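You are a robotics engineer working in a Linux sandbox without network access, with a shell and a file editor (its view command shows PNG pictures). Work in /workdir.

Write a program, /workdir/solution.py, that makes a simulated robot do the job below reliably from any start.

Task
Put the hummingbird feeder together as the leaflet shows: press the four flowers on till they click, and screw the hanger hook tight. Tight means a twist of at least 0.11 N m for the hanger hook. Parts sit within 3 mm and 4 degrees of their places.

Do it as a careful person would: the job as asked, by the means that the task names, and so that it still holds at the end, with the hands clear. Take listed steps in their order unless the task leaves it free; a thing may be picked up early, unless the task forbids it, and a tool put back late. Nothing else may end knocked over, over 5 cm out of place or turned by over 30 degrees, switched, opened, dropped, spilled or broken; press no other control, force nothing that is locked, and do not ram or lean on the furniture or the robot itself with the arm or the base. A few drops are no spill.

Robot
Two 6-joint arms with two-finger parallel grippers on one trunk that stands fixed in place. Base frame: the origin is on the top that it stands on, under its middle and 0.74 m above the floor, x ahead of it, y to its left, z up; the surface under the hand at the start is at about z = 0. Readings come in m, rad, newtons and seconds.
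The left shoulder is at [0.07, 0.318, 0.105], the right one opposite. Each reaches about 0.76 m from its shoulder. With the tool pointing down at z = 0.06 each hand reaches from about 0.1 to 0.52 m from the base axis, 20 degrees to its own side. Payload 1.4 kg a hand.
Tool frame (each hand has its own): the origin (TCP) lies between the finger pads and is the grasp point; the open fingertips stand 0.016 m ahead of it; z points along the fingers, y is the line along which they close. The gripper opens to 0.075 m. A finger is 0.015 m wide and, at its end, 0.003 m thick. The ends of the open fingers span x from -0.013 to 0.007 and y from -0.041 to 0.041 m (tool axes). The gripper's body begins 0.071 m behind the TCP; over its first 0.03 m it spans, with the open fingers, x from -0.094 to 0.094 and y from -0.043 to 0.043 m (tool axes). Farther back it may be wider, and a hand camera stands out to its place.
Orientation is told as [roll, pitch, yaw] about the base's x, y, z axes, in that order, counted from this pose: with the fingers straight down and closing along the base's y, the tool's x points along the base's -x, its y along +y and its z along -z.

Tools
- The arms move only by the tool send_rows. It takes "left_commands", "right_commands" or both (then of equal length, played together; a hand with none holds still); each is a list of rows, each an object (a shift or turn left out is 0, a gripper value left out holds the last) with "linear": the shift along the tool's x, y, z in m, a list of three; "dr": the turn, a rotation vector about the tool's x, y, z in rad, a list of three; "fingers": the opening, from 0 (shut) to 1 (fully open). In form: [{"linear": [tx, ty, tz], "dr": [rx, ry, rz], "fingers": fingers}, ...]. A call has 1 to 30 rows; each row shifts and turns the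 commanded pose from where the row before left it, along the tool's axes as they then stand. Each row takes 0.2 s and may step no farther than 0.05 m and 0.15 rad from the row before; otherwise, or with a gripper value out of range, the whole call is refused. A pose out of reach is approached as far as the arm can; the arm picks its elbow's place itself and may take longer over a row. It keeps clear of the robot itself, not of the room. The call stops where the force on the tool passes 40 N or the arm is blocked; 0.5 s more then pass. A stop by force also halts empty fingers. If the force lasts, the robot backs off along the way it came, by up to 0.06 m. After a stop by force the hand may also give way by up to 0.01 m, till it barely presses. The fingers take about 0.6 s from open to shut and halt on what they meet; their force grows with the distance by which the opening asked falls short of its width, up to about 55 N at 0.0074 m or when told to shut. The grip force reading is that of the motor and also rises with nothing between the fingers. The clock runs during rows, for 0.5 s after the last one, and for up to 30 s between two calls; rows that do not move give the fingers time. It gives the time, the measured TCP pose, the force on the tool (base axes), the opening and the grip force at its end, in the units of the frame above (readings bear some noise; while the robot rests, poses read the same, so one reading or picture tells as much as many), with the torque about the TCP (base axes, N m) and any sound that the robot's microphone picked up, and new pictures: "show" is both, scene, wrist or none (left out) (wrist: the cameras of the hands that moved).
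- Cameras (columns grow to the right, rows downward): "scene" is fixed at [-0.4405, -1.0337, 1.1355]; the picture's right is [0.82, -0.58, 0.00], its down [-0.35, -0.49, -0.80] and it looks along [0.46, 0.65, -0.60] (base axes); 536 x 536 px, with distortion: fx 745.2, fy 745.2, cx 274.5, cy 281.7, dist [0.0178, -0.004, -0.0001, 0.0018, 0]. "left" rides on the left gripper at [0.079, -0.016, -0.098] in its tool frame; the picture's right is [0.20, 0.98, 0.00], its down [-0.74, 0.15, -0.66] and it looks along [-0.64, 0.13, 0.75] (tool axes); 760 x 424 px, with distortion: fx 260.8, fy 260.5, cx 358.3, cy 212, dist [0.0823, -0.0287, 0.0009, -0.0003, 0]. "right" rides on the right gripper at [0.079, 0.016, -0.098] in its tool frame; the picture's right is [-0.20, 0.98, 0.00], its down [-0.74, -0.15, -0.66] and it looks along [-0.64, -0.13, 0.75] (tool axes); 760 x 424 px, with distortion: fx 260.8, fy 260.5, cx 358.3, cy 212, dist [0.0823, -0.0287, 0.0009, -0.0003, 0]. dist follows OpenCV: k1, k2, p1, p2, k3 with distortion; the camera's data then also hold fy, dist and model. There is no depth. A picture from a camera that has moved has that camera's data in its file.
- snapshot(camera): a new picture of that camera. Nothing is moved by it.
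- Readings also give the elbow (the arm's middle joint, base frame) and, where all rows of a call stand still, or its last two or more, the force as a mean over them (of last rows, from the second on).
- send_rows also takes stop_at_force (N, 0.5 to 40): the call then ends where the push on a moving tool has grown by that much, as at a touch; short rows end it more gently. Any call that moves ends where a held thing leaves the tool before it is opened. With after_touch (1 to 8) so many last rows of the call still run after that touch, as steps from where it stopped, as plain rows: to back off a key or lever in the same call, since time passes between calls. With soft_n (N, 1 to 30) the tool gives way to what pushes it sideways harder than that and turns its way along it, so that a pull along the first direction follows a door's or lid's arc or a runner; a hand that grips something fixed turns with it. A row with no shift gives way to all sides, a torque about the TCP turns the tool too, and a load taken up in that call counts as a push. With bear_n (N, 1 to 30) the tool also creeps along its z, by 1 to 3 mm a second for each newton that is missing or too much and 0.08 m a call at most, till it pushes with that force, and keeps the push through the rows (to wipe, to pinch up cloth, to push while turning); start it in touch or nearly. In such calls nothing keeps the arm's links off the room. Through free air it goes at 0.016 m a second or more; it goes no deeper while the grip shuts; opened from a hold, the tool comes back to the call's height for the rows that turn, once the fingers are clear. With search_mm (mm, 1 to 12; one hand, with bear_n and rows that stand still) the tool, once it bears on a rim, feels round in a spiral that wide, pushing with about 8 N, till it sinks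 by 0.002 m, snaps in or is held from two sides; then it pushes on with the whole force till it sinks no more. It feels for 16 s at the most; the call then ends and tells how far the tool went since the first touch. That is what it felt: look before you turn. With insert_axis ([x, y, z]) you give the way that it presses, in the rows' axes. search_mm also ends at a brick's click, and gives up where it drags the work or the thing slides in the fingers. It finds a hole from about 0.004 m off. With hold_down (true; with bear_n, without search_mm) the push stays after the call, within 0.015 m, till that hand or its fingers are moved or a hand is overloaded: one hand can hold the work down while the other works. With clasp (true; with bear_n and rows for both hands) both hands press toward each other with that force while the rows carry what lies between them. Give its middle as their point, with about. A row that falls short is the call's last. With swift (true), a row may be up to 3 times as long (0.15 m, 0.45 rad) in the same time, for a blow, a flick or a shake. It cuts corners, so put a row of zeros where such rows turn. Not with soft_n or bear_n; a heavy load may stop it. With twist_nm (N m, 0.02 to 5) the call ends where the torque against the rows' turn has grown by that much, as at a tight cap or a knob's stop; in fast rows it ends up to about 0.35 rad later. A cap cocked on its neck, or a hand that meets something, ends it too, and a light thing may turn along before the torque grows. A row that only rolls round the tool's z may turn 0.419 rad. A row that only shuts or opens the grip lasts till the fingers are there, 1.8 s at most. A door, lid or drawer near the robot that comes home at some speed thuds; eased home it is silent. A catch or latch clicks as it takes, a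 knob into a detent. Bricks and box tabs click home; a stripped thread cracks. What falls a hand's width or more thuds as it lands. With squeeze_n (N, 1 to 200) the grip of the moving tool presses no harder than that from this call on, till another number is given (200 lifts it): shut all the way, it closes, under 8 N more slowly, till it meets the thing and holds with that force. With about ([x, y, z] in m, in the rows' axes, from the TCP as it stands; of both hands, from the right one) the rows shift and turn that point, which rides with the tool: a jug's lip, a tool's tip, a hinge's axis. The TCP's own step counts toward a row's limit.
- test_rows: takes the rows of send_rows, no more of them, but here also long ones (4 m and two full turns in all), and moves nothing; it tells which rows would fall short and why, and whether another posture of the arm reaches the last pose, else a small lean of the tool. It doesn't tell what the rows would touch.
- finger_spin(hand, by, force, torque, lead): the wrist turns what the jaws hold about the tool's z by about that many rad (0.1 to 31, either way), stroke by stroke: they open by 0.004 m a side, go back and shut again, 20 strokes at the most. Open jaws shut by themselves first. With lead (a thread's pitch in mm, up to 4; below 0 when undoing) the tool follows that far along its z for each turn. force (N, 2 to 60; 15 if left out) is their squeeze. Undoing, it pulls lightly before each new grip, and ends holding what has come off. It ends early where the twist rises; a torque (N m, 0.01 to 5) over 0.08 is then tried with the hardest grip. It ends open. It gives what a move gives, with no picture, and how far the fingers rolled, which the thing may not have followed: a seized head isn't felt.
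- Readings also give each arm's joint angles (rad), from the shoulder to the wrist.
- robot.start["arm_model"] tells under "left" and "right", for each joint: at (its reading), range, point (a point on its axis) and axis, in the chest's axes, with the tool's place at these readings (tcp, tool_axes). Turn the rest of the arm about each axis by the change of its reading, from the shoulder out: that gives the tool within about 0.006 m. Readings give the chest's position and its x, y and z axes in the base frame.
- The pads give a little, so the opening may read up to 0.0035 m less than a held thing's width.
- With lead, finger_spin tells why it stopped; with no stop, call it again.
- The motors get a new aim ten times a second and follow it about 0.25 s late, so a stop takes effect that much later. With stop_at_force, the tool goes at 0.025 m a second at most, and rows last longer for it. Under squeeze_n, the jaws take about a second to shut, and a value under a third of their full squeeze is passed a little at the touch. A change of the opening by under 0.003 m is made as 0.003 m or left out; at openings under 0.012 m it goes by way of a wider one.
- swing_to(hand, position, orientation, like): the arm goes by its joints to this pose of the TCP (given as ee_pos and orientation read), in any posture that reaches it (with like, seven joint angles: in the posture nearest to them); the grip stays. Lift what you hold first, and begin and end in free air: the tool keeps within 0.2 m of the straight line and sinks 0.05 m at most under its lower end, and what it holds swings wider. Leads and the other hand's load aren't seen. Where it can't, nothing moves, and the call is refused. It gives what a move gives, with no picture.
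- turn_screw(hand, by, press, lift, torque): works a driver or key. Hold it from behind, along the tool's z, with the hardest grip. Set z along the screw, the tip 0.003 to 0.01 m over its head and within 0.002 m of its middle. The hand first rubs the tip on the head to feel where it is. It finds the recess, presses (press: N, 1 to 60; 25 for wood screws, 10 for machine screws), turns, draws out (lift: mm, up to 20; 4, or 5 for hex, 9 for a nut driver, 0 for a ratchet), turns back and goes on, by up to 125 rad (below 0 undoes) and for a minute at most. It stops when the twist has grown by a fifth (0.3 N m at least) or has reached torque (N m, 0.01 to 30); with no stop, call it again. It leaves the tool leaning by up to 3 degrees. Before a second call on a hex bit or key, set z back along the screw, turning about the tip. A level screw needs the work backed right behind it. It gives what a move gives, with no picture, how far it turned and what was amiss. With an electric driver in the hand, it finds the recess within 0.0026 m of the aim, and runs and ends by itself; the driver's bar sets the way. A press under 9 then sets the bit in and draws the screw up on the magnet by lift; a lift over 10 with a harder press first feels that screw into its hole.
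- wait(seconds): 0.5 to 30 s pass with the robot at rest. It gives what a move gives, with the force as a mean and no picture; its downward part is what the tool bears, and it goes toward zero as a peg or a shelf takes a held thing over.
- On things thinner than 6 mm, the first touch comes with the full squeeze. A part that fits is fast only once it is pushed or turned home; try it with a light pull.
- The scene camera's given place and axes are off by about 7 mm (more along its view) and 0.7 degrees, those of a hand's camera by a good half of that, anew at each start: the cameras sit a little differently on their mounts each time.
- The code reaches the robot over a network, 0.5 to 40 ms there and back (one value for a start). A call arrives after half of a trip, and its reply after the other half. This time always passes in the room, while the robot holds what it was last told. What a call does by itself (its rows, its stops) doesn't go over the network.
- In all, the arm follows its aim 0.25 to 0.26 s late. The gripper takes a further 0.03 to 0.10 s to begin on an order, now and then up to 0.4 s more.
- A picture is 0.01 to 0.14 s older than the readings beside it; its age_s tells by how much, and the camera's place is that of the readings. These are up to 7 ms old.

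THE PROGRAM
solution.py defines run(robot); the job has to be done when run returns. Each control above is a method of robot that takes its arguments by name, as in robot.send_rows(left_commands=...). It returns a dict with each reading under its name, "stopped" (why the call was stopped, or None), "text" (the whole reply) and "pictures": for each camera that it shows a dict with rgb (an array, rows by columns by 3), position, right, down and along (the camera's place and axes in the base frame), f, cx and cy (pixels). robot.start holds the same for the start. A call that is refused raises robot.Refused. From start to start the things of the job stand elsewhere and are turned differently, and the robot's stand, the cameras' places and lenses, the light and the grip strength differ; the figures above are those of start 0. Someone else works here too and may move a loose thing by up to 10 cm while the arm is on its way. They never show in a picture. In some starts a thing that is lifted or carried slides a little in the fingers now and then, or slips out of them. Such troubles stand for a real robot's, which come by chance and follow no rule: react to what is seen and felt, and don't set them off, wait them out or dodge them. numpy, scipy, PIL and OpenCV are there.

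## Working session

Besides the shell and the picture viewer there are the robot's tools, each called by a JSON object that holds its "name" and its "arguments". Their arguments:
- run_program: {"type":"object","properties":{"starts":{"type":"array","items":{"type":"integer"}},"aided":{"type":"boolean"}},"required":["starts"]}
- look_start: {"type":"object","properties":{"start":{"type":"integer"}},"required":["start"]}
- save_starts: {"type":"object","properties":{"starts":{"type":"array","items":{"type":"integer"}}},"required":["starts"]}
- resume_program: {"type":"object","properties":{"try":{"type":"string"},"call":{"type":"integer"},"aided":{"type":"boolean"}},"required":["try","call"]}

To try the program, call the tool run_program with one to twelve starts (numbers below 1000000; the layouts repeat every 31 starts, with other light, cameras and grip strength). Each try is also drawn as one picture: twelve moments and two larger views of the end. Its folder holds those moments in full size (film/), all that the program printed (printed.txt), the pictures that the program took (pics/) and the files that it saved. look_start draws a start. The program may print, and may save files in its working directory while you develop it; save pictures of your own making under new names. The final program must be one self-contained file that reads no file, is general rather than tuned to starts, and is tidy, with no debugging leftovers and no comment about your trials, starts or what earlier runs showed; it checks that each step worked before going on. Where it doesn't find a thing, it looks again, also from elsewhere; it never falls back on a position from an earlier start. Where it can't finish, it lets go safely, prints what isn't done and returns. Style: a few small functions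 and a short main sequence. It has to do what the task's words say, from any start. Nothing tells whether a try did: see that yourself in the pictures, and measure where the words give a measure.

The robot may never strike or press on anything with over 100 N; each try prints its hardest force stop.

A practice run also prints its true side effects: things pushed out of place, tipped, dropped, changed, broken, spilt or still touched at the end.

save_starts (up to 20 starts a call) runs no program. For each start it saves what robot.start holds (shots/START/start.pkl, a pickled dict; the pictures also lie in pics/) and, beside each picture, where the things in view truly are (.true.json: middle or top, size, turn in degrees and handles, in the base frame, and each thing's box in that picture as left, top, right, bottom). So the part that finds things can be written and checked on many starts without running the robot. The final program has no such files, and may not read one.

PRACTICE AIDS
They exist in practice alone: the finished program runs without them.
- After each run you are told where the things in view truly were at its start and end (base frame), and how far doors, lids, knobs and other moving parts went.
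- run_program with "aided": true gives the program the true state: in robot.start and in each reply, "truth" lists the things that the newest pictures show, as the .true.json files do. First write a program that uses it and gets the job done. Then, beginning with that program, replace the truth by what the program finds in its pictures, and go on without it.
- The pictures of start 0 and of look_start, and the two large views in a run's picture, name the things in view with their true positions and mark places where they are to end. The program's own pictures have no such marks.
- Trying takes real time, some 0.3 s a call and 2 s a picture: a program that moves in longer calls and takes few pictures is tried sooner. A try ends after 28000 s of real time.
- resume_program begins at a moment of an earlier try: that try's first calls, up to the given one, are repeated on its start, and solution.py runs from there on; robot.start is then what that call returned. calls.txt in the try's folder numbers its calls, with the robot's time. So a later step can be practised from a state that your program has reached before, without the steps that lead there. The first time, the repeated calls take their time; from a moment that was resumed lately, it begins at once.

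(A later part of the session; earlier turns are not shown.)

```bash
cd /workdir; wc -l src/*.py; cat src/g_task.py
```

```text
   83 src/a_geo.py
  127 src/b_shape.py
  156 src/c_view.py
  299 src/d_arm.py
  217 src/e_scene.py
  336 src/f_bench.py
  315 src/g_task.py
  126 src/h_screw.py
 1659 total
# ---------------------------------------------------------------- picking and placing

NUDGES = [.001 * max(k - 1, 0) ** .5 * heading(2.4 * k) for k in range(18)]


def inspect(arm, view):
    """Find the load, which may have slid down, in a view and hide it there; returns how well it matches."""
    shape, tool = arm.load.shape, arm.tool
    doubt = spread(tool, (.003, .002, .0015), (.03, .06, .03))
    fits = [view.locate(shape, raised(tool @ arm.held, -slid), doubt, None if shape in (FLOWER, HOOK) else (0,))
            for slid in (0, .008, .016)]
    seen = max(fits, key=lambda seen: seen.share + .13 * (seen is fits[0]))
    print('   held', round(seen.share, 2), (1000 * gap(arm.held, arm.mount @ seen.frame)).round(1))  # DEV
    keep(view, 'held%.0f' % (100 * seen.share))  # DEV
    if seen.share > .4:
        arm.held = arm.mount @ seen.frame
    view.hidden = arm.screen(arm.cargo())
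    return seen.share


def glance(arm):
    """A view from the hand, in which a load is checked."""
    view = View(arm)
    if arm.load:
        if not arm.holds():
            raise Slip(f'the {arm.load.shape.name} slipped')
        inspect(arm, view)
    return view


def outlooks(bench, arm, part, tool):
    """Views of a part from several vantages near a tool pose."""
    for joints in filter(arm.allows, bench.vantages(arm, part, tool)):
        with suppress(Stop):
            bench.travel(arm, joints, opening=None if arm.load else .075)
            yield glance(arm)


def look(bench, arm, part, tool):
    """Find a part from near a tool pose; the hook together with the ring, on which it may lie."""
    for view in outlooks(bench, arm, part, tool):
        for other in bench.parts:
            if part.shape is HOOK and other.shape is RING:
                bench.spot(other, view)
        if bench.spot(part, view):
            return view
    bench.missed.append((part.shape, part.pose))
    raise Trouble(f'the {part.shape.name} is not where it was')


def lower(arm, tool, beyond=.004, step=.01, lag=.0055):
    """Lower the tool in steps to a little beyond a pose, or till it lags; returns by how much it misses the pose."""
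    drift, start = np.zeros(3), gap(tool, arm.tool)[2]
    for height in np.linspace(start, -beyond, 2 + int(max(start + beyond, 0) / step))[1:]:
        bias = arm.bias
        with suppress(Stop):
            arm.move(pose(height * UP - drift) @ tool, .3)
        miss = gap(raised(tool, height), arm.tool)[:3]
        tell(arm, 'down %.0f' % (1000 * height), raised(tool, height))  # DEV
        if miss[2] > .002:
            arm.bias = bias
        if miss[2] > lag:
            break
        drift += miss * [.4, .4, 0]
    return miss + height * UP


def approach(arm, grasp, grip):
    """Bring the open fingers down round a part; if they do not get there, that posture is barred."""
    joints = arm.reach(grasp)
    with suppress(Stop):
        arm.move(raised(grasp, .04), opening=grip.gape)
        if lower(arm, grasp, 0, .017)[2] < .004 or lower(arm, grasp, .003, lag=.013)[2] < .011:
            return True
        arm.move(raised(grasp, HOVER))
    arm.barred.append(joints)
    return False


def seize(arm, part, grasp, grip):
    """Shut the fingers on a part and lift it; tells whether it came along."""
    arm.hold = grip
    arm.grip(0)
    tell(arm, 'shut', grasp, part)  # DEV
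    if arm.holds():
        tool, skew = arm.tool, wrap(bearing(arm.tool[:, 1]) + rad(90) - bearing(part.pose[:, 2]), np.pi)
        place = turned(part.pose, skew, apply(tool, PADS)) if part.shape is HOOK else part.pose
        arm.load, arm.held, arm.source, part.track = part, inv(tool) @ place, tool, []
        arm.move(raised(grasp, .02), .4)
        if inspect(arm, View(arm)) < .3:
            lower(arm, tool, 0)
            arm.load = None
    if not arm.load:
        arm.grip(grip.gape)
    arm.move(raised(grasp, HOVER))
    return arm.load is part


def feasible(bench, part, planner):
    """The planner's first plan whose postures the arm can take."""
    for _ in range(40):
        plan = planner()
        if plan.arm is None:
            break
        print(' take', part.shape.name, plan.arm.hand, 'cost %.2f pitch %.0f' % (plan.cost, np.degrees(plan.pitch)), plan.arm.reach(plan.grasp).round(2), plan.grip.gape)  # DEV
        bench.make_way(plan.arm)
        if all(map(plan.arm.allows, plan.arm.reach(np.array([plan.grasp, raised(plan.grasp, HOVER), plan.release])))):
            return plan
    raise Trouble(f'the {part.shape.name} is out of reach')


def take(bench, part, planner):
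    """Pick a part up as the planner says, after a close look at it; returns the plan."""
    for leeway in np.linspace(.01, .04, 8):
        plan = feasible(bench, part, planner)
        look(bench, plan.arm, part, raised(plan.grasp, HOVER))
        tools = [tool for grip, tools in grasps(part, plan.pitch) if grip is plan.grip for tool in tools]
        grasp = min(tools, key=lambda tool: apart(tool, plan.grasp))
        if apart(grasp, plan.grasp) < leeway:
            if approach(plan.arm, grasp, plan.grip) and seize(plan.arm, part, grasp, plan.grip):
                return plan
            part.failed += (plan.grip,)
    raise Trouble(f'there is no way to take the {part.shape.name}')


def let_go(arm, rise):
    part, arm.load = arm.load, None
    arm.grip(max(arm.hold.gape, part.shape.grip.gape))
    part.pose = arm.tool @ arm.held
    arm.move(raised(arm.tool, rise))


def set_down(bench, arm, release):
    """Carry the load to a place on the table, given by the tool's pose there."""
    part = arm.load
    bench.travel(arm, arm.reach(raised(release, HOVER)))
    glance(arm)
    if part.shape.name == HOOK.name:
        part.shape = STANDING if (arm.tool @ arm.held)[2, 2] > .7 else HOOK
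    lower(arm, grounded(part.shape, arm.tool @ arm.held) @ inv(arm.held), .003, .017)
    let_go(arm, HOVER + .05 * (part.shape is STANDING))
    part.pose = grounded(part.shape, part.pose)


def shift(bench, part):
    """Move a part to a better place on the table."""
    plan = take(bench, part, lambda: bench.plan_shift(part))
    set_down(bench, plan.arm, plan.release)


def fetch(bench, part, planner):
    """Pick a part up as the planner says, after moving it nearer if need be."""
    for bearable in (1, 2.5, 6):
        if planner().cost < max(bearable, bench.plan_shift(part).cost + .6):
            break
        shift(bench, part)
    return take(bench, part, planner)


def stand(bench, hook):
    """Stand the lying hook up on the table, so that it can be taken from above."""
    plan = fetch(bench, hook, lambda: bench.plan_shift(hook, stand=True))
    set_down(bench, plan.arm, plan.release)


def fouls(part, other, reach):
    """Whether a part comes this near to the middle of the bands of a ring round the other."""
    return (abs(norm((part.points() - other.pose[:3, 3])[:, :2], axis=1) - .083) < reach).any()


def make_room(bench):
    """Move the hook off the ring, what lies where the ring is to go, and the feeder if it stands badly."""
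    feeder, loose = bench.feeder, [part for part in bench.parts[1:] if part.shape is not RING]
    for ring in [part for part in bench.parts if part.shape is RING]:
        for part in loose:
            if fouls(part, feeder, .022) or part.shape is HOOK and fouls(part, ring, .018):
                shift(bench, part)
    trouble = min(map(bench.awkward, bench.arms)) + 10 * any(fouls(part, feeder, .018) for part in loose)
    if not bench.fitted:
        trouble += 200 * bench.clutter[norm(GRID - feeder.pose[:3, 3], axis=2) < RING.radius].max()
    print(' awkward %.1f' % trouble)  # DEV
    if trouble > 1.5 and len(bench.fitted) <= KIT.index(MOAT) and bench.plan_shift(feeder).cost < min(trouble, 10):
        shift(bench, feeder)


# ---------------------------------------------------------------- putting parts on the feeder

TWIRL = np.linspace(.1, .7, 7)       # the hook's first turn, in rad


def upright(frame, on):
    """The pose at the origin of another and along its z that is otherwise turned like this one."""
    return on @ spun(2 * np.arctan2(*Rotation.from_matrix(on[:3, :3].T @ frame[:3, :3]).as_quat()[2:]))


def press(arm):
    """Press down ever harder, till something clicks."""
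    joints, aim, tool, clicks = arm.joints, arm.aim, arm.tool, arm.clicks
    with suppress(Stop):
        for force in (10, 16, 21, 26):
            arm.send(np.linspace(arm.aim, arm.strain(joints, force), 4)[1:], rest=2)
            tell(arm, 'press %d' % force, tool)  # DEV
            if arm.clicks > clicks or norm(gap(tool, arm.tool)[:3]) > .01 or norm(arm.reply[arm.hand + '_contact_force']) > 31:
                break
        arm.send(np.linspace(arm.aim, aim, 4)[1:])


def seats(bench, shape):
    """The free places for a part, in the feeder's frame."""
    places = [rim.mean(0)[:2] for rim in ports(bench.fitted)] if shape is FLOWER else [(0, 0)]
    return [pose((*place, shape.seat[0])) for place in places]


def sight(bench, arm):
    """Look at the load over the feeder; returns where it is from the feeder's foot."""
    bench.spot(bench.feeder, glance(arm), .004)
    return apply(inv(bench.feeder.pose), (arm.tool @ arm.held)[:3, 3])


def start_thread(bench, arm):
    """Give the held hook a first turn on the rod; tells whether a light pull then takes the feeder along."""
    feeder, offset = bench.feeder, sight(bench, arm)
    print('   offset', (1000 * offset).round(1))  # DEV
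    if norm(offset[:2]) > .004:
        return False
    axis = (arm.tool @ arm.held)[:3, 3]
    path = arm.reach(np.array([raised(turned(arm.tool, -angle, axis), -.002) for angle in TWIRL]))
    arm.follow(path[arm.margin(path) > .1], .6)
    sight(bench, arm)
    tool = arm.tool
    tell(arm, 'turned', tool)  # DEV
    arm.move(raised(tool, .012), .4)
    view = glance(arm)
    seen = max((view.locate(feeder.shape, guess, on_table(feeder.shape, .003, .003), (0,))
                for guess in (feeder.pose, arm.tool @ inv(tool) @ feeder.pose)), key=lambda seen: seen.share)
    rise = gap(feeder.pose, seen.pose())[2]
    tell(arm, 'pulled %.1f rise %.1f share %.2f' % (1000 * gap(tool, arm.tool)[2], 1000 * rise, seen.share), tool)  # DEV
    if rise < gap(tool, arm.tool)[2] / 2:
        return False
    lower(arm, tool, .002)
    return True


def goes_on(bench, arm, tool, leeway):
    """Lower the load onto its seat; tells whether it is on, and by how much the tool misses its pose."""
    clicks, miss = arm.clicks, lower(arm, tool)
    if arm.load.shape is STANDING:
        return start_thread(bench, arm), miss
    if arm.load.shape is FLOWER:
        if miss[2] < leeway:
            press(arm)
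        return arm.clicks > clicks, miss
    return miss[2] < .0055, miss


def offer(bench, part):
    """Fetch a part and put it on its seat; returns the arm, which still holds it, and the seat."""
    def planner():
        goals = np.concatenate([feeder.pose @ seat @ SPINS for seat in seats(bench, part.shape)])
        return bench.plan(part, goals, TIP + CLEAR - floor, lean=4)

    def goal(height):
        return upright(plan.release @ arm.held, feeder.pose @ raised(seat, height - floor)) @ inv(arm.held)

    feeder, (floor, entry) = bench.feeder, part.shape.seat
    plan = fetch(bench, part, planner)
    arm = plan.arm
    seat = min(seats(bench, part.shape), key=lambda seat: norm((feeder.pose @ seat - plan.release @ arm.held)[:3, 3]))
    for nudges, leeway in zip(np.reshape(NUDGES, (3, -1, 3)), (.004, .0055, .007)):
        look(bench, arm, feeder, goal(TIP + CLEAR))
        arm.move(goal(TIP + CLEAR))
        drift = np.zeros(3)
        for nudge in nudges:
            arm.move(pose(nudge - drift) @ goal(entry + .014), .4)
            sight(bench, arm)
            done, miss = goes_on(bench, arm, pose(nudge - drift) @ goal(floor), leeway)
            if done:
                return arm, seat
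            drift += (miss - drift) * [.5, .5, 0]
            arm.move(raised(arm.tool, .008), .4)
        arm.move(goal(TIP + CLEAR), .4)
    raise Trouble(f'the {part.shape.name} does not go on')


def confirm(bench, arm, part, seat):
    """See that a part sits on its seat, from several sides if need be; returns the view that shows it."""
    feeder, doubt = bench.feeder, spread(np.eye(4), (.002, .002, .003), [.03] * 3)
    feeder.track = []
    arm.grip(.075)
    for view in chain([View(arm)], outlooks(bench, arm, feeder, arm.tool)):
        if part.shape not in (RING, COVER):
            bench.spot(feeder, view, .008)
        seen = view.locate(part.shape, upright(part.pose, feeder.pose @ seat), doubt, (0,))
        keep(view, 'placed')  # DEV
        place = seen.pose()
        print('   placed', part.shape.name, round(seen.share, 2), (1000 * (place - feeder.pose @ seat)[:3, 3]).round(1), 'tilt', np.degrees(place[:2, 2]).round(1))  # DEV
        if seen.share > .4 and norm(gap(feeder.pose @ seat, place)[:3]) < .008 and norm(place[:2, 2]) < rad(6):
            part.pose = place
            return view
    raise Trouble(f'the {part.shape.name} does not sit right')


def fit_on(bench, shape):
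    """Put the next part on the feeder."""
    part = bench.part(shape, *[STANDING] * (shape is HOOK))
    if part.shape is HOOK:
        stand(bench, part)
    arm, seat = offer(bench, part)
    let_go(arm, max(HOVER, TIP + .01 - shape.seat[0]))
    view = confirm(bench, arm, part, seat)
    bench.join(part, seat)
    bench.spot(bench.feeder, view, .004)
    tell(arm, 'done', arm.tool, part)  # DEV
```

```bash
cd /workdir; cat src/f_bench.py src/h_screw.py
```

```text
# ---------------------------------------------------------------- the bench and all that is on it

SWEEPS = [[[rad(turn), *lift, 1.35, 1.65] for turn in there] + [[rad(turn), *lift, 1.79, -1.65] for turn in back]
          for lift, there, back in (((-.6, 1.7, 1.35), (-60, -25, 10, 45, 80), (85, 42, -2, -45)),      # near the base
                                    ((0, 1.1, 1.45), (-55, -20, 20, 60), (65, 25, -15, -50)))]          # farther out
KIT = (RING, COVER, FLOWER, FLOWER, FLOWER, FLOWER, MOAT, HOOK)
SPINS = np.array([spun(rad(angle)) for angle in range(0, 360, 15)])
HOVER, CLEAR = .05, .022
PADS = np.array([-.002, 0, .008])       # where the fingers pinch
ROLL = np.array([-.044, 0, -.065])      # where the wrist's roll axis leaves the palm
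HOOK_GRASPS = [(HOOK.grip, along, .011, [0]) for along in (.06, .075, .045)] + [     # grip, place, depth, skews
    (Grip(.003, .0245, .045, .3), .019, .008, [0]), (Grip(.003, .003, .055, 1.5), .058, .011, [0, -22, 22, -44, 44])]
SWEEP, SLACK = 1.57, .28                # the wrist's roll each way, and how far the hook's loop trails it


@dataclass(eq=False)
class Part:
    shape: Shape
    pose: np.ndarray
    track: list         # its sightings since it last moved
    failed: tuple = ()  # the grips with which it did not come along

    def points(self):
        return apply(self.pose, np.concatenate(self.shape.pieces))


@dataclass
class Plan:
    cost: float
    arm: Arm = None
    grip: Grip = None
    pitch: float = 0
    grasp: np.ndarray = None    # the tool's pose where it takes the part
    release: np.ndarray = None  # and where it lets go of it


def pinch(place, yaw, pitch, tips):
    """The tool's pose with its pads at a place, leaning about the line along which they close."""
    axes = rot(yaw * UP) @ DOWN @ rot((0, -pitch, 0))
    height = tips + .008 * np.cos(pitch) + .0084 * abs(np.sin(pitch))
    return pose(np.r_[place[:2], height] - axes @ PADS, axes)


def astride(arm, top, rolls):
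    """Postures with the hand as upright as can be and the middle of its palm, where it rolls, at a place."""
    turns = [rot(bearing(top - arm.base) * UP) @ DOWN @ rot((0, -lean, 0)) for lean in rad(range(7))]
    joints = arm.reach(np.array([pose(top - axes @ ROLL, axes) for axes in turns]))
    return np.array([np.r_[joints[np.isfinite(joints[:, 0]).argmax(), :5], -arm.side * roll] for roll in rolls])


def grasps(part, pitch):
    """Ways to take a part: grips, each with poses of the tool that leave the part sitting alike in the hand."""
    frame, grip = part.pose, part.shape.grip
    if part.shape is HOOK:
        return [(grip, [pinch(place, bearing(side * frame[:, 2]) + skew, pitch, max(grip.tips, place[2] - depth))
                        for skew in rad(skews)])
                for grip, along, depth, skews in HOOK_GRASPS for place in [apply(frame, along * UP)] for side in (-1, 1)]
    if part.shape is STANDING:
        groups = [[(apply(frame, .09 * UP), bearing(side * frame[:, 0]))] for side in (1, -1)]
    elif part.shape is RING:
        gaps = bearing(frame[:, 0]) + rad(np.arange(22.5, 360, 45))
        groups = [[(frame[:3, 3] + .0955 * heading(at), at + side) for at in gaps] for side in rad((90, -90))]
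    else:
        groups = [[(frame[:3, 3], yaw) for yaw in rad(range(0, 360, 15))]]
    return [(grip, [pinch(place, yaw, pitch, grip.tips) for place, yaw in group]) for group in groups]


def raise_map(heights, pieces):
    for piece in pieces:
        corners = cv2.convexHull(np.int32((piece - GRID[0, 0])[:, 1::-1] / CELL * 16))
        heights = np.maximum(heights, cv2.fillConvexPoly(0 * heights, corners, float(piece[:, 2].max()), 8, 4))
    return heights


def crowding(points, heights):
    """How near each of these sets of points comes to the table and to things on it."""
    near = sum(weight * np.maximum(np.nanmax(on_grid(grown(heights, cells), points) - points[..., 2], 1), 0)
               for cells, weight in ((0, 60), (2, 20), (5, 5)))
    return near + 1000 * np.maximum(.001 - points[..., 2].min(1), 0)


class Bench:
    """What is known of the table, the parts and the arms."""

    def __init__(self, robot):
        self.robot, self.arms = robot, [Arm(robot, 'left'), Arm(robot, 'right')]
        self.parts, self.tracks, self.fitted, self.tight = [], [], [], False
        self.missed = []        # shapes and poses at which a close look found nothing
        self.clutter, self.table = np.zeros(GRID.shape[:2], np.float32), False

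    def part(self, *shapes):
        """The loose part of such a shape that lies nearest to the feeder."""
        parts = [part for part in self.parts if part.shape in shapes]
        if not parts:
            raise Trouble(f'the {shapes[0].name} is not to be seen')
        return min(parts, key=lambda part: norm((part.pose - self.feeder.pose)[:2, 3]))

    @property
    def feeder(self):
        return self.parts[0]

    def sweep(self, arm, postures):
        """Views from those of the postures that are not over anything tall."""
        views, under = [], on_grid(self.clutter, apply(arm.chain(np.array(postures))[0], arm.bulk()))
        with suppress(Stop):
            for posture in np.array(postures)[under.max(1) < .15]:
                arm.follow([posture], 1.3)
                views.append(View(arm))
        arm.follow([np.r_[arm.joints[0], REST[1:4], arm.joints[4:]], REST], 1.3)
        return views

    def survey(self):
        """Look all over the table with both hands, and again from elsewhere if a part is not found."""
        views, tracks, self.clutter = [], self.tracks, 0 * self.clutter
        for arm in self.arms:
            arm.relax()
            arm.follow([np.r_[arm.joints[0], REST[1:]]])
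        for postures in SWEEPS:
            for arm in self.arms:
                views += self.sweep(arm, postures)
                arm.mount = find_mount([view for view in views if view.arm is arm])
            for view in views:
                view.hidden = view.arm.screen()
            self.tracks = [*tracks]
            self.study(views)
            if self.parts:
                self.chart(views)
            sure = [part for part in self.parts if support(part.track) > (.3 if part.shape.name == HOOK.name else 1)]
            if len(sure) + len(self.fitted) > len(KIT) and not self.missed:
                break
        if not self.parts:
            raise Trouble('the dish is not to be seen')

    def chart(self, views):
        """Map the clutter, and the part of the table that is known to bear things."""
        taken = self.heights(clutter=False) > 0
        for part in self.parts:
            taken |= (norm(GRID - part.pose[:3, 3], axis=2) < part.shape.radius) & (part.shape is not HOOK)
        self.clutter, hull = find_clutter(views, taken), cv2.convexHull(np.argwhere(taken | self.table)[:, ::-1])
        self.table = cv2.fillConvexPoly(np.uint8(taken), hull, 1) > 0

    def make_way(self, arm):
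        """Draw the other arm back."""
        for other in self.arms:
            if other is not arm and abs(other.joints - REST).max() > .2:
                self.travel(other, REST)

    def travel(self, arm, joints, **options):
        """Take an arm to a posture, with its hand and load passing over the other parts."""
        points = arm.bulk(arm.opening)
        hang = max(-(points @ tool[2, :3]).min() for tool in arm.chain(np.array([arm.joints, joints]))[0])
        top = max([TIP] + [part.points()[:, 2].max() for part in self.parts if part is not arm.load])
        arm.travel(joints, top + CLEAR + hang, **options)

    def study(self, views):
        """Find the feeder and the parts that are still to go on it, the large ones first; learn the arms' errors."""
        def check(seen, height):
            guess, doubt = grounded(seen.shape, seen.pose()), on_table(seen.shape, .012, height)
            return rank([seen] + [view.locate(seen.shape, guess, doubt, (0,)) for view in views if view.joints is not seen.joints])

        def worth(track):
            misses = sum(norm((track[0].pose() - at)[:2, 3]) < .03 for shape, at in self.missed if shape is track[0].shape)
            return sum(seen.quality ** 10 for seen in track) / 30 ** misses

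        def find(kind, height, within):
            shapes, count = [kind] + [STANDING] * (kind is HOOK), wanted.count(kind)
            tracks = group([seen for view in views for shape in shapes for seen in view.search(shape, height)], within)
            tracks = [track if support(track) > 1.5 else check(track[0], height) for track in tracks[:count + 3]]
            print('   ', kind.name, [round(support(t), 2) for t in tracks])  # DEV
            tracks = sorted((track for track in tracks if support(track) > .2), key=worth, reverse=True)[:count]
            self.tracks += tracks * (kind is not HOOK)
            return [Part(track[0].shape, None, track) for track in tracks]

        def settle():
            calibrate(self.arms, self.tracks)
            print('found', [(p.shape.name[-4:], round(float(support(p.track)), 1)) for p in self.parts])  # DEV
            for part in self.parts:
                part.pose = grounded(part.shape, part.track[0].pose())

        wanted = [assembly(self.fitted) if self.fitted else DISH, *KIT[len(self.fitted):]]
        self.parts = find(wanted[0], .015, .1)
        if not self.parts:
            return
        self.parts += [part for kind in (RING, COVER) if kind in wanted for part in find(kind, .015, .1)]
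        settle()
        views = [view.without(self.feeder) for view in views]
        self.parts += [part for kind in (FLOWER, MOAT, HOOK) if kind in wanted for part in find(kind, .003, .025)]
        settle()

    def join(self, part, seat):
        """Count a part to the feeder, whose frame is squared to the base anew."""
        feeder, turn = self.feeder, spun(bearing(self.feeder.pose[:, 0]))
        self.fitted = [(shape, turn @ at) for shape, at in self.fitted]
        self.fitted.append((part.shape, pose(apply(turn, seat[:3, 3])) @ spun(bearing(part.pose[:, 0]))))
        self.parts.remove(part)
        for arm in self.arms:
            arm.barred = []
        feeder.shape = assembly(self.fitted)
        feeder.pose = pose((part if part.shape in (RING, COVER) else feeder).pose[:3, 3] * [1, 1, 0])

    def heights(self, *skip, clutter=True):
        """How high things stand on each cell of the table."""
        robot = [lathe((50, 60)), lathe((20, 300))] + [box((-37, 37), (-109, 109), [70]) + arm.base for arm in self.arms]
        parts = [apply(part.pose, piece) for part in self.parts if part not in skip for piece in part.shape.pieces]
        return raise_map(self.clutter * clutter, robot + parts)

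    def effort(self, arm, tools, rise, opening, heights):
        """How hard it is for an arm to bring its tool straight down to each of these poses."""
        joints, costs = arm.reach(np.array([tools, raised(tools, rise)])), np.full(len(tools), np.inf)
        able = np.isfinite(joints).all((0, 2))
        if able.any():
            joints, points = joints[:, able], hand(opening, arm.side)
            costs[able] = (crowding(np.concatenate([apply(tools[able], points), arm.wrist(joints[0])], 1), heights)
                           + (np.maximum(*(arm.cramp(postures, points) for postures in joints)) / .009) ** 2
                           + ((.05 / arm.margin(joints)) ** 2 + .03 * joints[..., 5] ** 2 + .1 * joints[..., 1] ** 2
                              + (.45 / joints[..., 2]) ** 4).max(0))
        return costs

    def awkward(self, arm):
        """How hard it is for an arm to roll its hand over the feeder."""
        postures = astride(arm, apply(self.feeder.pose, (TIP + CROWN) * UP), np.linspace(-SWEEP, SWEEP + SLACK, 12))
        if np.isnan(postures).any():
            return np.inf
        tools, points = arm.model(postures)[0], arm.bulk()
        costs = crowding(apply(tools, points), self.heights(self.feeder)) + 100 * arm.cramp(postures, points)
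        return costs.max() + 20 * norm(tools[6, :2, 2])

    def plan(self, part, goals, rise, toll=0, pitches=range(-20, 50, 10), lean=2):
        """The easiest way to take a part and to lower it by rise onto one of the goals, each with its toll."""
        heights, best = self.heights(part), Plan(np.inf)
        for pitch in sorted(rad(pitches), key=abs):
            for grip, tools in grasps(part, pitch):
                tools, shutting = np.array(tools), np.linspace(grip.width, grip.gape, 4)
                swept = [piece for opening in shutting for piece in jaws(opening)[:4]]
                if part.shape is HOOK:
                    swept += [apply(inv(tools[0]) @ part.pose, np.outer((.01, .03, .09, .115), UP)) + .003 * tools[0, 2, :3]]
                least = 3 * crowding(apply(tools, np.concatenate(swept)), heights) + lean * pitch ** 2
                least += grip.toll + part.failed.count(grip)
                for arm in self.arms if least.min() + np.min(toll) < best.cost else ():
                    costs = least + self.effort(arm, tools, HOVER, grip.gape, heights)
                    grasp, cost = tools[costs.argmin()], costs.min()
                    if cost + np.min(toll) < best.cost:
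                        releases = goals @ inv(part.pose) @ tools[0]
                        costs = cost + toll + self.effort(arm, releases, rise, grip.gape, heights)
                        if costs.min() < best.cost:
                            best = Plan(costs.min(), arm, grip, pitch, grasp, releases[costs.argmin()])
        return best

    def homes(self):
        """The arms that have the feeder within easy reach, or else the nearest one."""
        ranges = [norm(arm.base - self.feeder.pose[:3, 3]) for arm in self.arms]
        return [arm for arm, far in zip(self.arms, ranges) if far <= max(min(ranges), .345)]

    def room(self, part):
        """The toll for putting a part on each cell of the table, by how little room it has there."""
        heights = self.heights(part)
        room = distance(heights == 0) - part.shape.radius
        if part is self.feeder:
            room = np.minimum(distance(heights == 0) + .02, distance(heights < .2) - .08) - RING.radius
        for other in self.parts:
            if other is not part and (other is self.feeder or other.shape is RING):
                room = np.minimum(room, norm(GRID - other.pose[:3, 3], axis=2) - RING.radius - part.shape.radius)
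        return np.float32(.01 / np.maximum(room - .01, 1e-6))

    def plan_shift(self, part, stand=False):
        """The easiest way to move a part to a free place that suits an arm near the feeder."""
        bases, room = np.array([arm.base for arm in self.homes()]), self.room(part)
        places = GRID[::7, ::7][self.table[::7, ::7]]
        tolls = 30 * (norm(places - bases[:, None], axis=2) - .28) ** 2 + on_grid(room, places[None])
        cells = np.argsort(tolls.min(0))[:60]
        centred = np.eye(4) if stand else pose(-centre(part) * [1, 1, 0]) @ grounded(part.shape, part.pose)
        goals = np.concatenate([pose(place) @ SPINS @ centred for place in places[cells]])
        tolls = np.repeat(tolls[:, cells], len(SPINS), axis=1)
        if stand:
            return self.plan(part, goals, HOVER, tolls.min(0), (35,), 0)
        if part.shape is HOOK:
            outward = goals[:, :3, 3] - bases[:, None]
            tolls += 3 * np.maximum((goals[:, :3, 2] * outward).sum(2) / norm(outward, axis=2) + .7, 0) ** 2
            tolls += on_grid(room, apply(goals, np.outer((.015, .1), UP))).max(1)
        return self.plan(part, goals, HOVER, tolls.min(0), range(-40, 60, 10))

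    def vantages(self, arm, part, tool):
        """Postures near a tool pose from which a part is seen well, each from another side; the best first."""
        across = rot((bearing(tool[:, 1]) - rad(90)) * UP)
        tools = np.array([pose(across @ (-x, y, z)) @ tool @ pose(axes=rot((0, -lean, 0))) for y, x, (z, lean)
                          in product((-.12, -.06, 0, .06, .12), (-.04, 0, .04, .08), ((0, 0), (.04, 0), (.025, .2)))])
        eyes, clear = inv(tools @ arm.mount) @ part.pose, 1 - arm.screen(arm.cargo())
        clear[:15], clear[-15:] = 0, 0
        costs = [1.5 * apart(tool, other) + 3 * norm(gap(tool, other)[3:]) ** 2 for other in tools]
        costs += .5 * self.effort(arm, tools, 0, .075, self.heights())
        for _, pieces in part.shape.layers:
            pixels = arm.camera.project(apply(eyes, np.concatenate(pieces)))
            costs -= np.nan_to_num(sample(clear, pixels)).mean(1) / len(part.shape.layers)
        best = sorted((min(side, key=costs.item) for side in np.arange(len(tools)).reshape(5, -1)), key=costs.item)
        print('   vantage', (gap(tool, tools[best[0]])[:3] @ across).round(3), costs[best[:3]].round(2))  # DEV
        return [arm.reach(tools[k]) for k in best[:3] if costs[k] < costs.min() + .7]

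    def note(self, part, view, seen):
        """Take a sighting as a part's pose; learn from it if the part lies flat on the table."""
        if part.shape is not HOOK and (part.shape is not RING or seen.pose()[2, 3] < .01):
            if not part.track or norm((seen.pose() - part.track[-1].pose())[:2, 3]) > .02:
                part.track = []
                self.tracks.append(part.track)
            part.track.append(seen)
            calibrate(self.arms, self.tracks)
            seen = view.locate(part.shape, grounded(part.shape, seen.pose()), on_table(part.shape, .005, .002), (0,))
        part.pose = seen.pose()

    def spot(self, part, view, shift=.012):
        """Find a part in a view, where it was or, if it may have been shifted far, anywhere near."""
        turns = (0,) if shift < .01 else None
        seen = view.locate(part.shape, grounded(part.shape, part.pose), on_table(part.shape, shift, .004), turns)
        print('   spot', part.shape.name, round(seen.quality, 2), round(seen.share, 2), (1000 * (seen.pose() - part.pose)[:3, 3]).round(1))  # DEV
        keep(view, 'spot%.0f' % (100 * seen.quality))  # DEV
        if seen.share < .7 and shift > .01:
            others = [other.pose[:2, 3] for other in self.parts if other.shape is part.shape and other is not part]
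            found = [seen for seen in (view if part is self.feeder else view.without(self.feeder)).search(part.shape)
                     if seen.quality > .5 and all(norm(seen.pose()[:2, 3] - at) > .02 for at in others)]
            seen = max([seen, *found], key=lambda seen: seen.share)
        found = seen.share > (.5 if part is self.feeder else .6) and seen.quality > .3
        if found:
            self.note(part, view, seen)
        return found


def centre(part):
    return apply(part.pose, (part.shape is HOOK) * .055 * UP)


def grounded(shape, frame):
    """The nearest pose in which a part lies on the table."""
    if shape is HOOK:
        return raised(frame, np.clip(apply(frame, .019 * UP)[2], .0124, .023) - apply(frame, .019 * UP)[2])
    return pose(frame[:3, 3] * [1, 1, 0], rot(bearing(frame[:, 0]) * UP))


# ---------------------------------------------------------------- screwing the hook tight

PITCH, RUN = .001, 7        # the thread's pitch, and the half turns for which it runs free
TIGHT = .23                 # N m beyond the wrist's friction; twice what is asked


def roll(arm, posture):
    """Roll the hand with the hook's loop between its fingers; the loop may knock about in them."""
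    for _ in range(5):
        try:
            return arm.follow([posture], rest=2)
        except Slip:
            pass


def tighten(arm, force, friction):
    """Hold the feeder down by the hook's top and roll on in small steps; tells whether the hook is tight."""
    lower(arm, raised(arm.tool, -.006), .008, .004)
    aim = arm.strain(arm.joints, force, ROLL)
    arm.send(np.linspace(arm.aim, np.r_[aim[:5], arm.aim[5]], 4)[1:])
    for angle in np.arange(-arm.side * arm.joints[5], SWEEP + SLACK + .1, .09):
        try:
            arm.send([np.r_[aim[:5], -arm.side * angle]], rest=2)
        except Slip:
            print('   slip')  # DEV
            continue
        tell(arm, 'roll %.2f twist %.2f' % (angle, arm.twist()), arm.tool)  # DEV
        if arm.twist() > friction + TIGHT:
            return True
    return False


def screw(bench):
    """Turn the hook by its loop, half a turn at a time, till it is tight."""
    def crown(stroke):
        return apply(feeder.pose, (HOOK.seat[0] + CROWN + .006 - PITCH * min(stroke, RUN + 1) / 2) * UP)

    def beside(height):
        return pinch(crown(0), bearing(crown(0) - arm.base), rad(30), crown(0)[2] + height)

    feeder, arm, frictions = bench.feeder, min(bench.arms, key=bench.awkward), []
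    bench.make_way(arm)
    view = look(bench, arm, feeder, beside(.005))
    seen = view.locate(STANDING, feeder.pose @ bench.fitted[-1][1], spread(np.eye(4), [.002] * 3, [.01] * 3))
    keep(view, 'loop')  # DEV
    print('   loop', round(seen.quality, 2), np.degrees(bearing(seen.pose()[:, 0])).round())  # DEV
    arm.move(beside(.005))
    arm.move(beside(-.04))
    arm.follow(astride(arm, crown(0), [0]), .5)
    start = wrap(bearing(arm.tool[:, 0]) - bearing(seen.pose()[:, 0]), np.pi)
    for stroke in range(RUN + 8):
        first, last = astride(arm, crown(stroke), [start, SWEEP + SLACK])
        arm.follow([first])
        arm.grip(.013)
        arm.grip(.002)
        tell(arm, 'stroke %d' % stroke, arm.model(first)[0])  # DEV
        if stroke <= RUN:
            roll(arm, last)
            frictions.append(arm.twist())
            tell(arm, 'rolled %.2f' % arm.twist(), arm.model(last)[0])  # DEV
        else:
            bench.tight = tighten(arm, min(2 * stroke + 2, 26), np.median(frictions))
            roll(arm, astride(arm, crown(stroke), [-arm.side * arm.joints[5] - .12])[0])
        arm.grip(.075)
        if bench.tight:
            break
        bench.spot(feeder, View(arm))
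        save(arm.robot, 's%d' % stroke, bench)  # DEV
        start = -SWEEP
    arm.follow(astride(arm, crown(0), [0]))
    arm.follow([arm.reach(beside(-.04))], .5)
    arm.move(beside(.02))
    if not bench.tight:
        raise Trouble('the hook does not get tight')


# ---------------------------------------------------------------- the job

ATTEMPTS = 4        # at any one stage of the job


def withdraw(bench):
    """Put back what a hand still holds, and draw the arms back."""
    for arm in bench.arms:
        arm.barred = []
        if arm.load and arm.holds():
            set_down(bench, arm, arm.source)
        arm.load = None
        if abs(arm.joints - REST).max() > .2:
            arm.grip(.075)
            bench.travel(arm, REST)


def assemble(bench):
    """Look over the table, and do what is still to be done."""
    bench.survey()
    save(bench.robot, 'p%d' % len(bench.fitted), bench, report=True)  # DEV
    for shape in KIT[len(bench.fitted):]:
        make_room(bench)
        fit_on(bench, shape)
        save(bench.robot, 'p%d' % len(bench.fitted), bench)  # DEV
    screw(bench)


def attempt(step, bench):
    """Take a step; tells whether it worked."""
    try:
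        step(bench)
    except Exception as trouble:
        isinstance(trouble, (Trouble, bench.robot.Refused)) or __import__('traceback').print_exc(file=__import__('sys').stdout)  # DEV
        print(f'Trouble: {trouble}.')
        save(bench.robot, 'trouble', bench)  # DEV
        return False
    return True


def run(robot):
    bench, stages = Bench(robot), []
    while stages.count(len(bench.fitted)) < ATTEMPTS:
        attempt(assemble, bench)
        any(attempt(withdraw, bench) for _ in range(3))
        if bench.tight:
            return print('The feeder is put together.')
        stages.append(len(bench.fitted))
    undone = [f'fitting the {shape.name}' for shape in KIT[len(bench.fitted):]] + ['screwing the hook tight']
    print('Not done:', ', '.join(undone))
```

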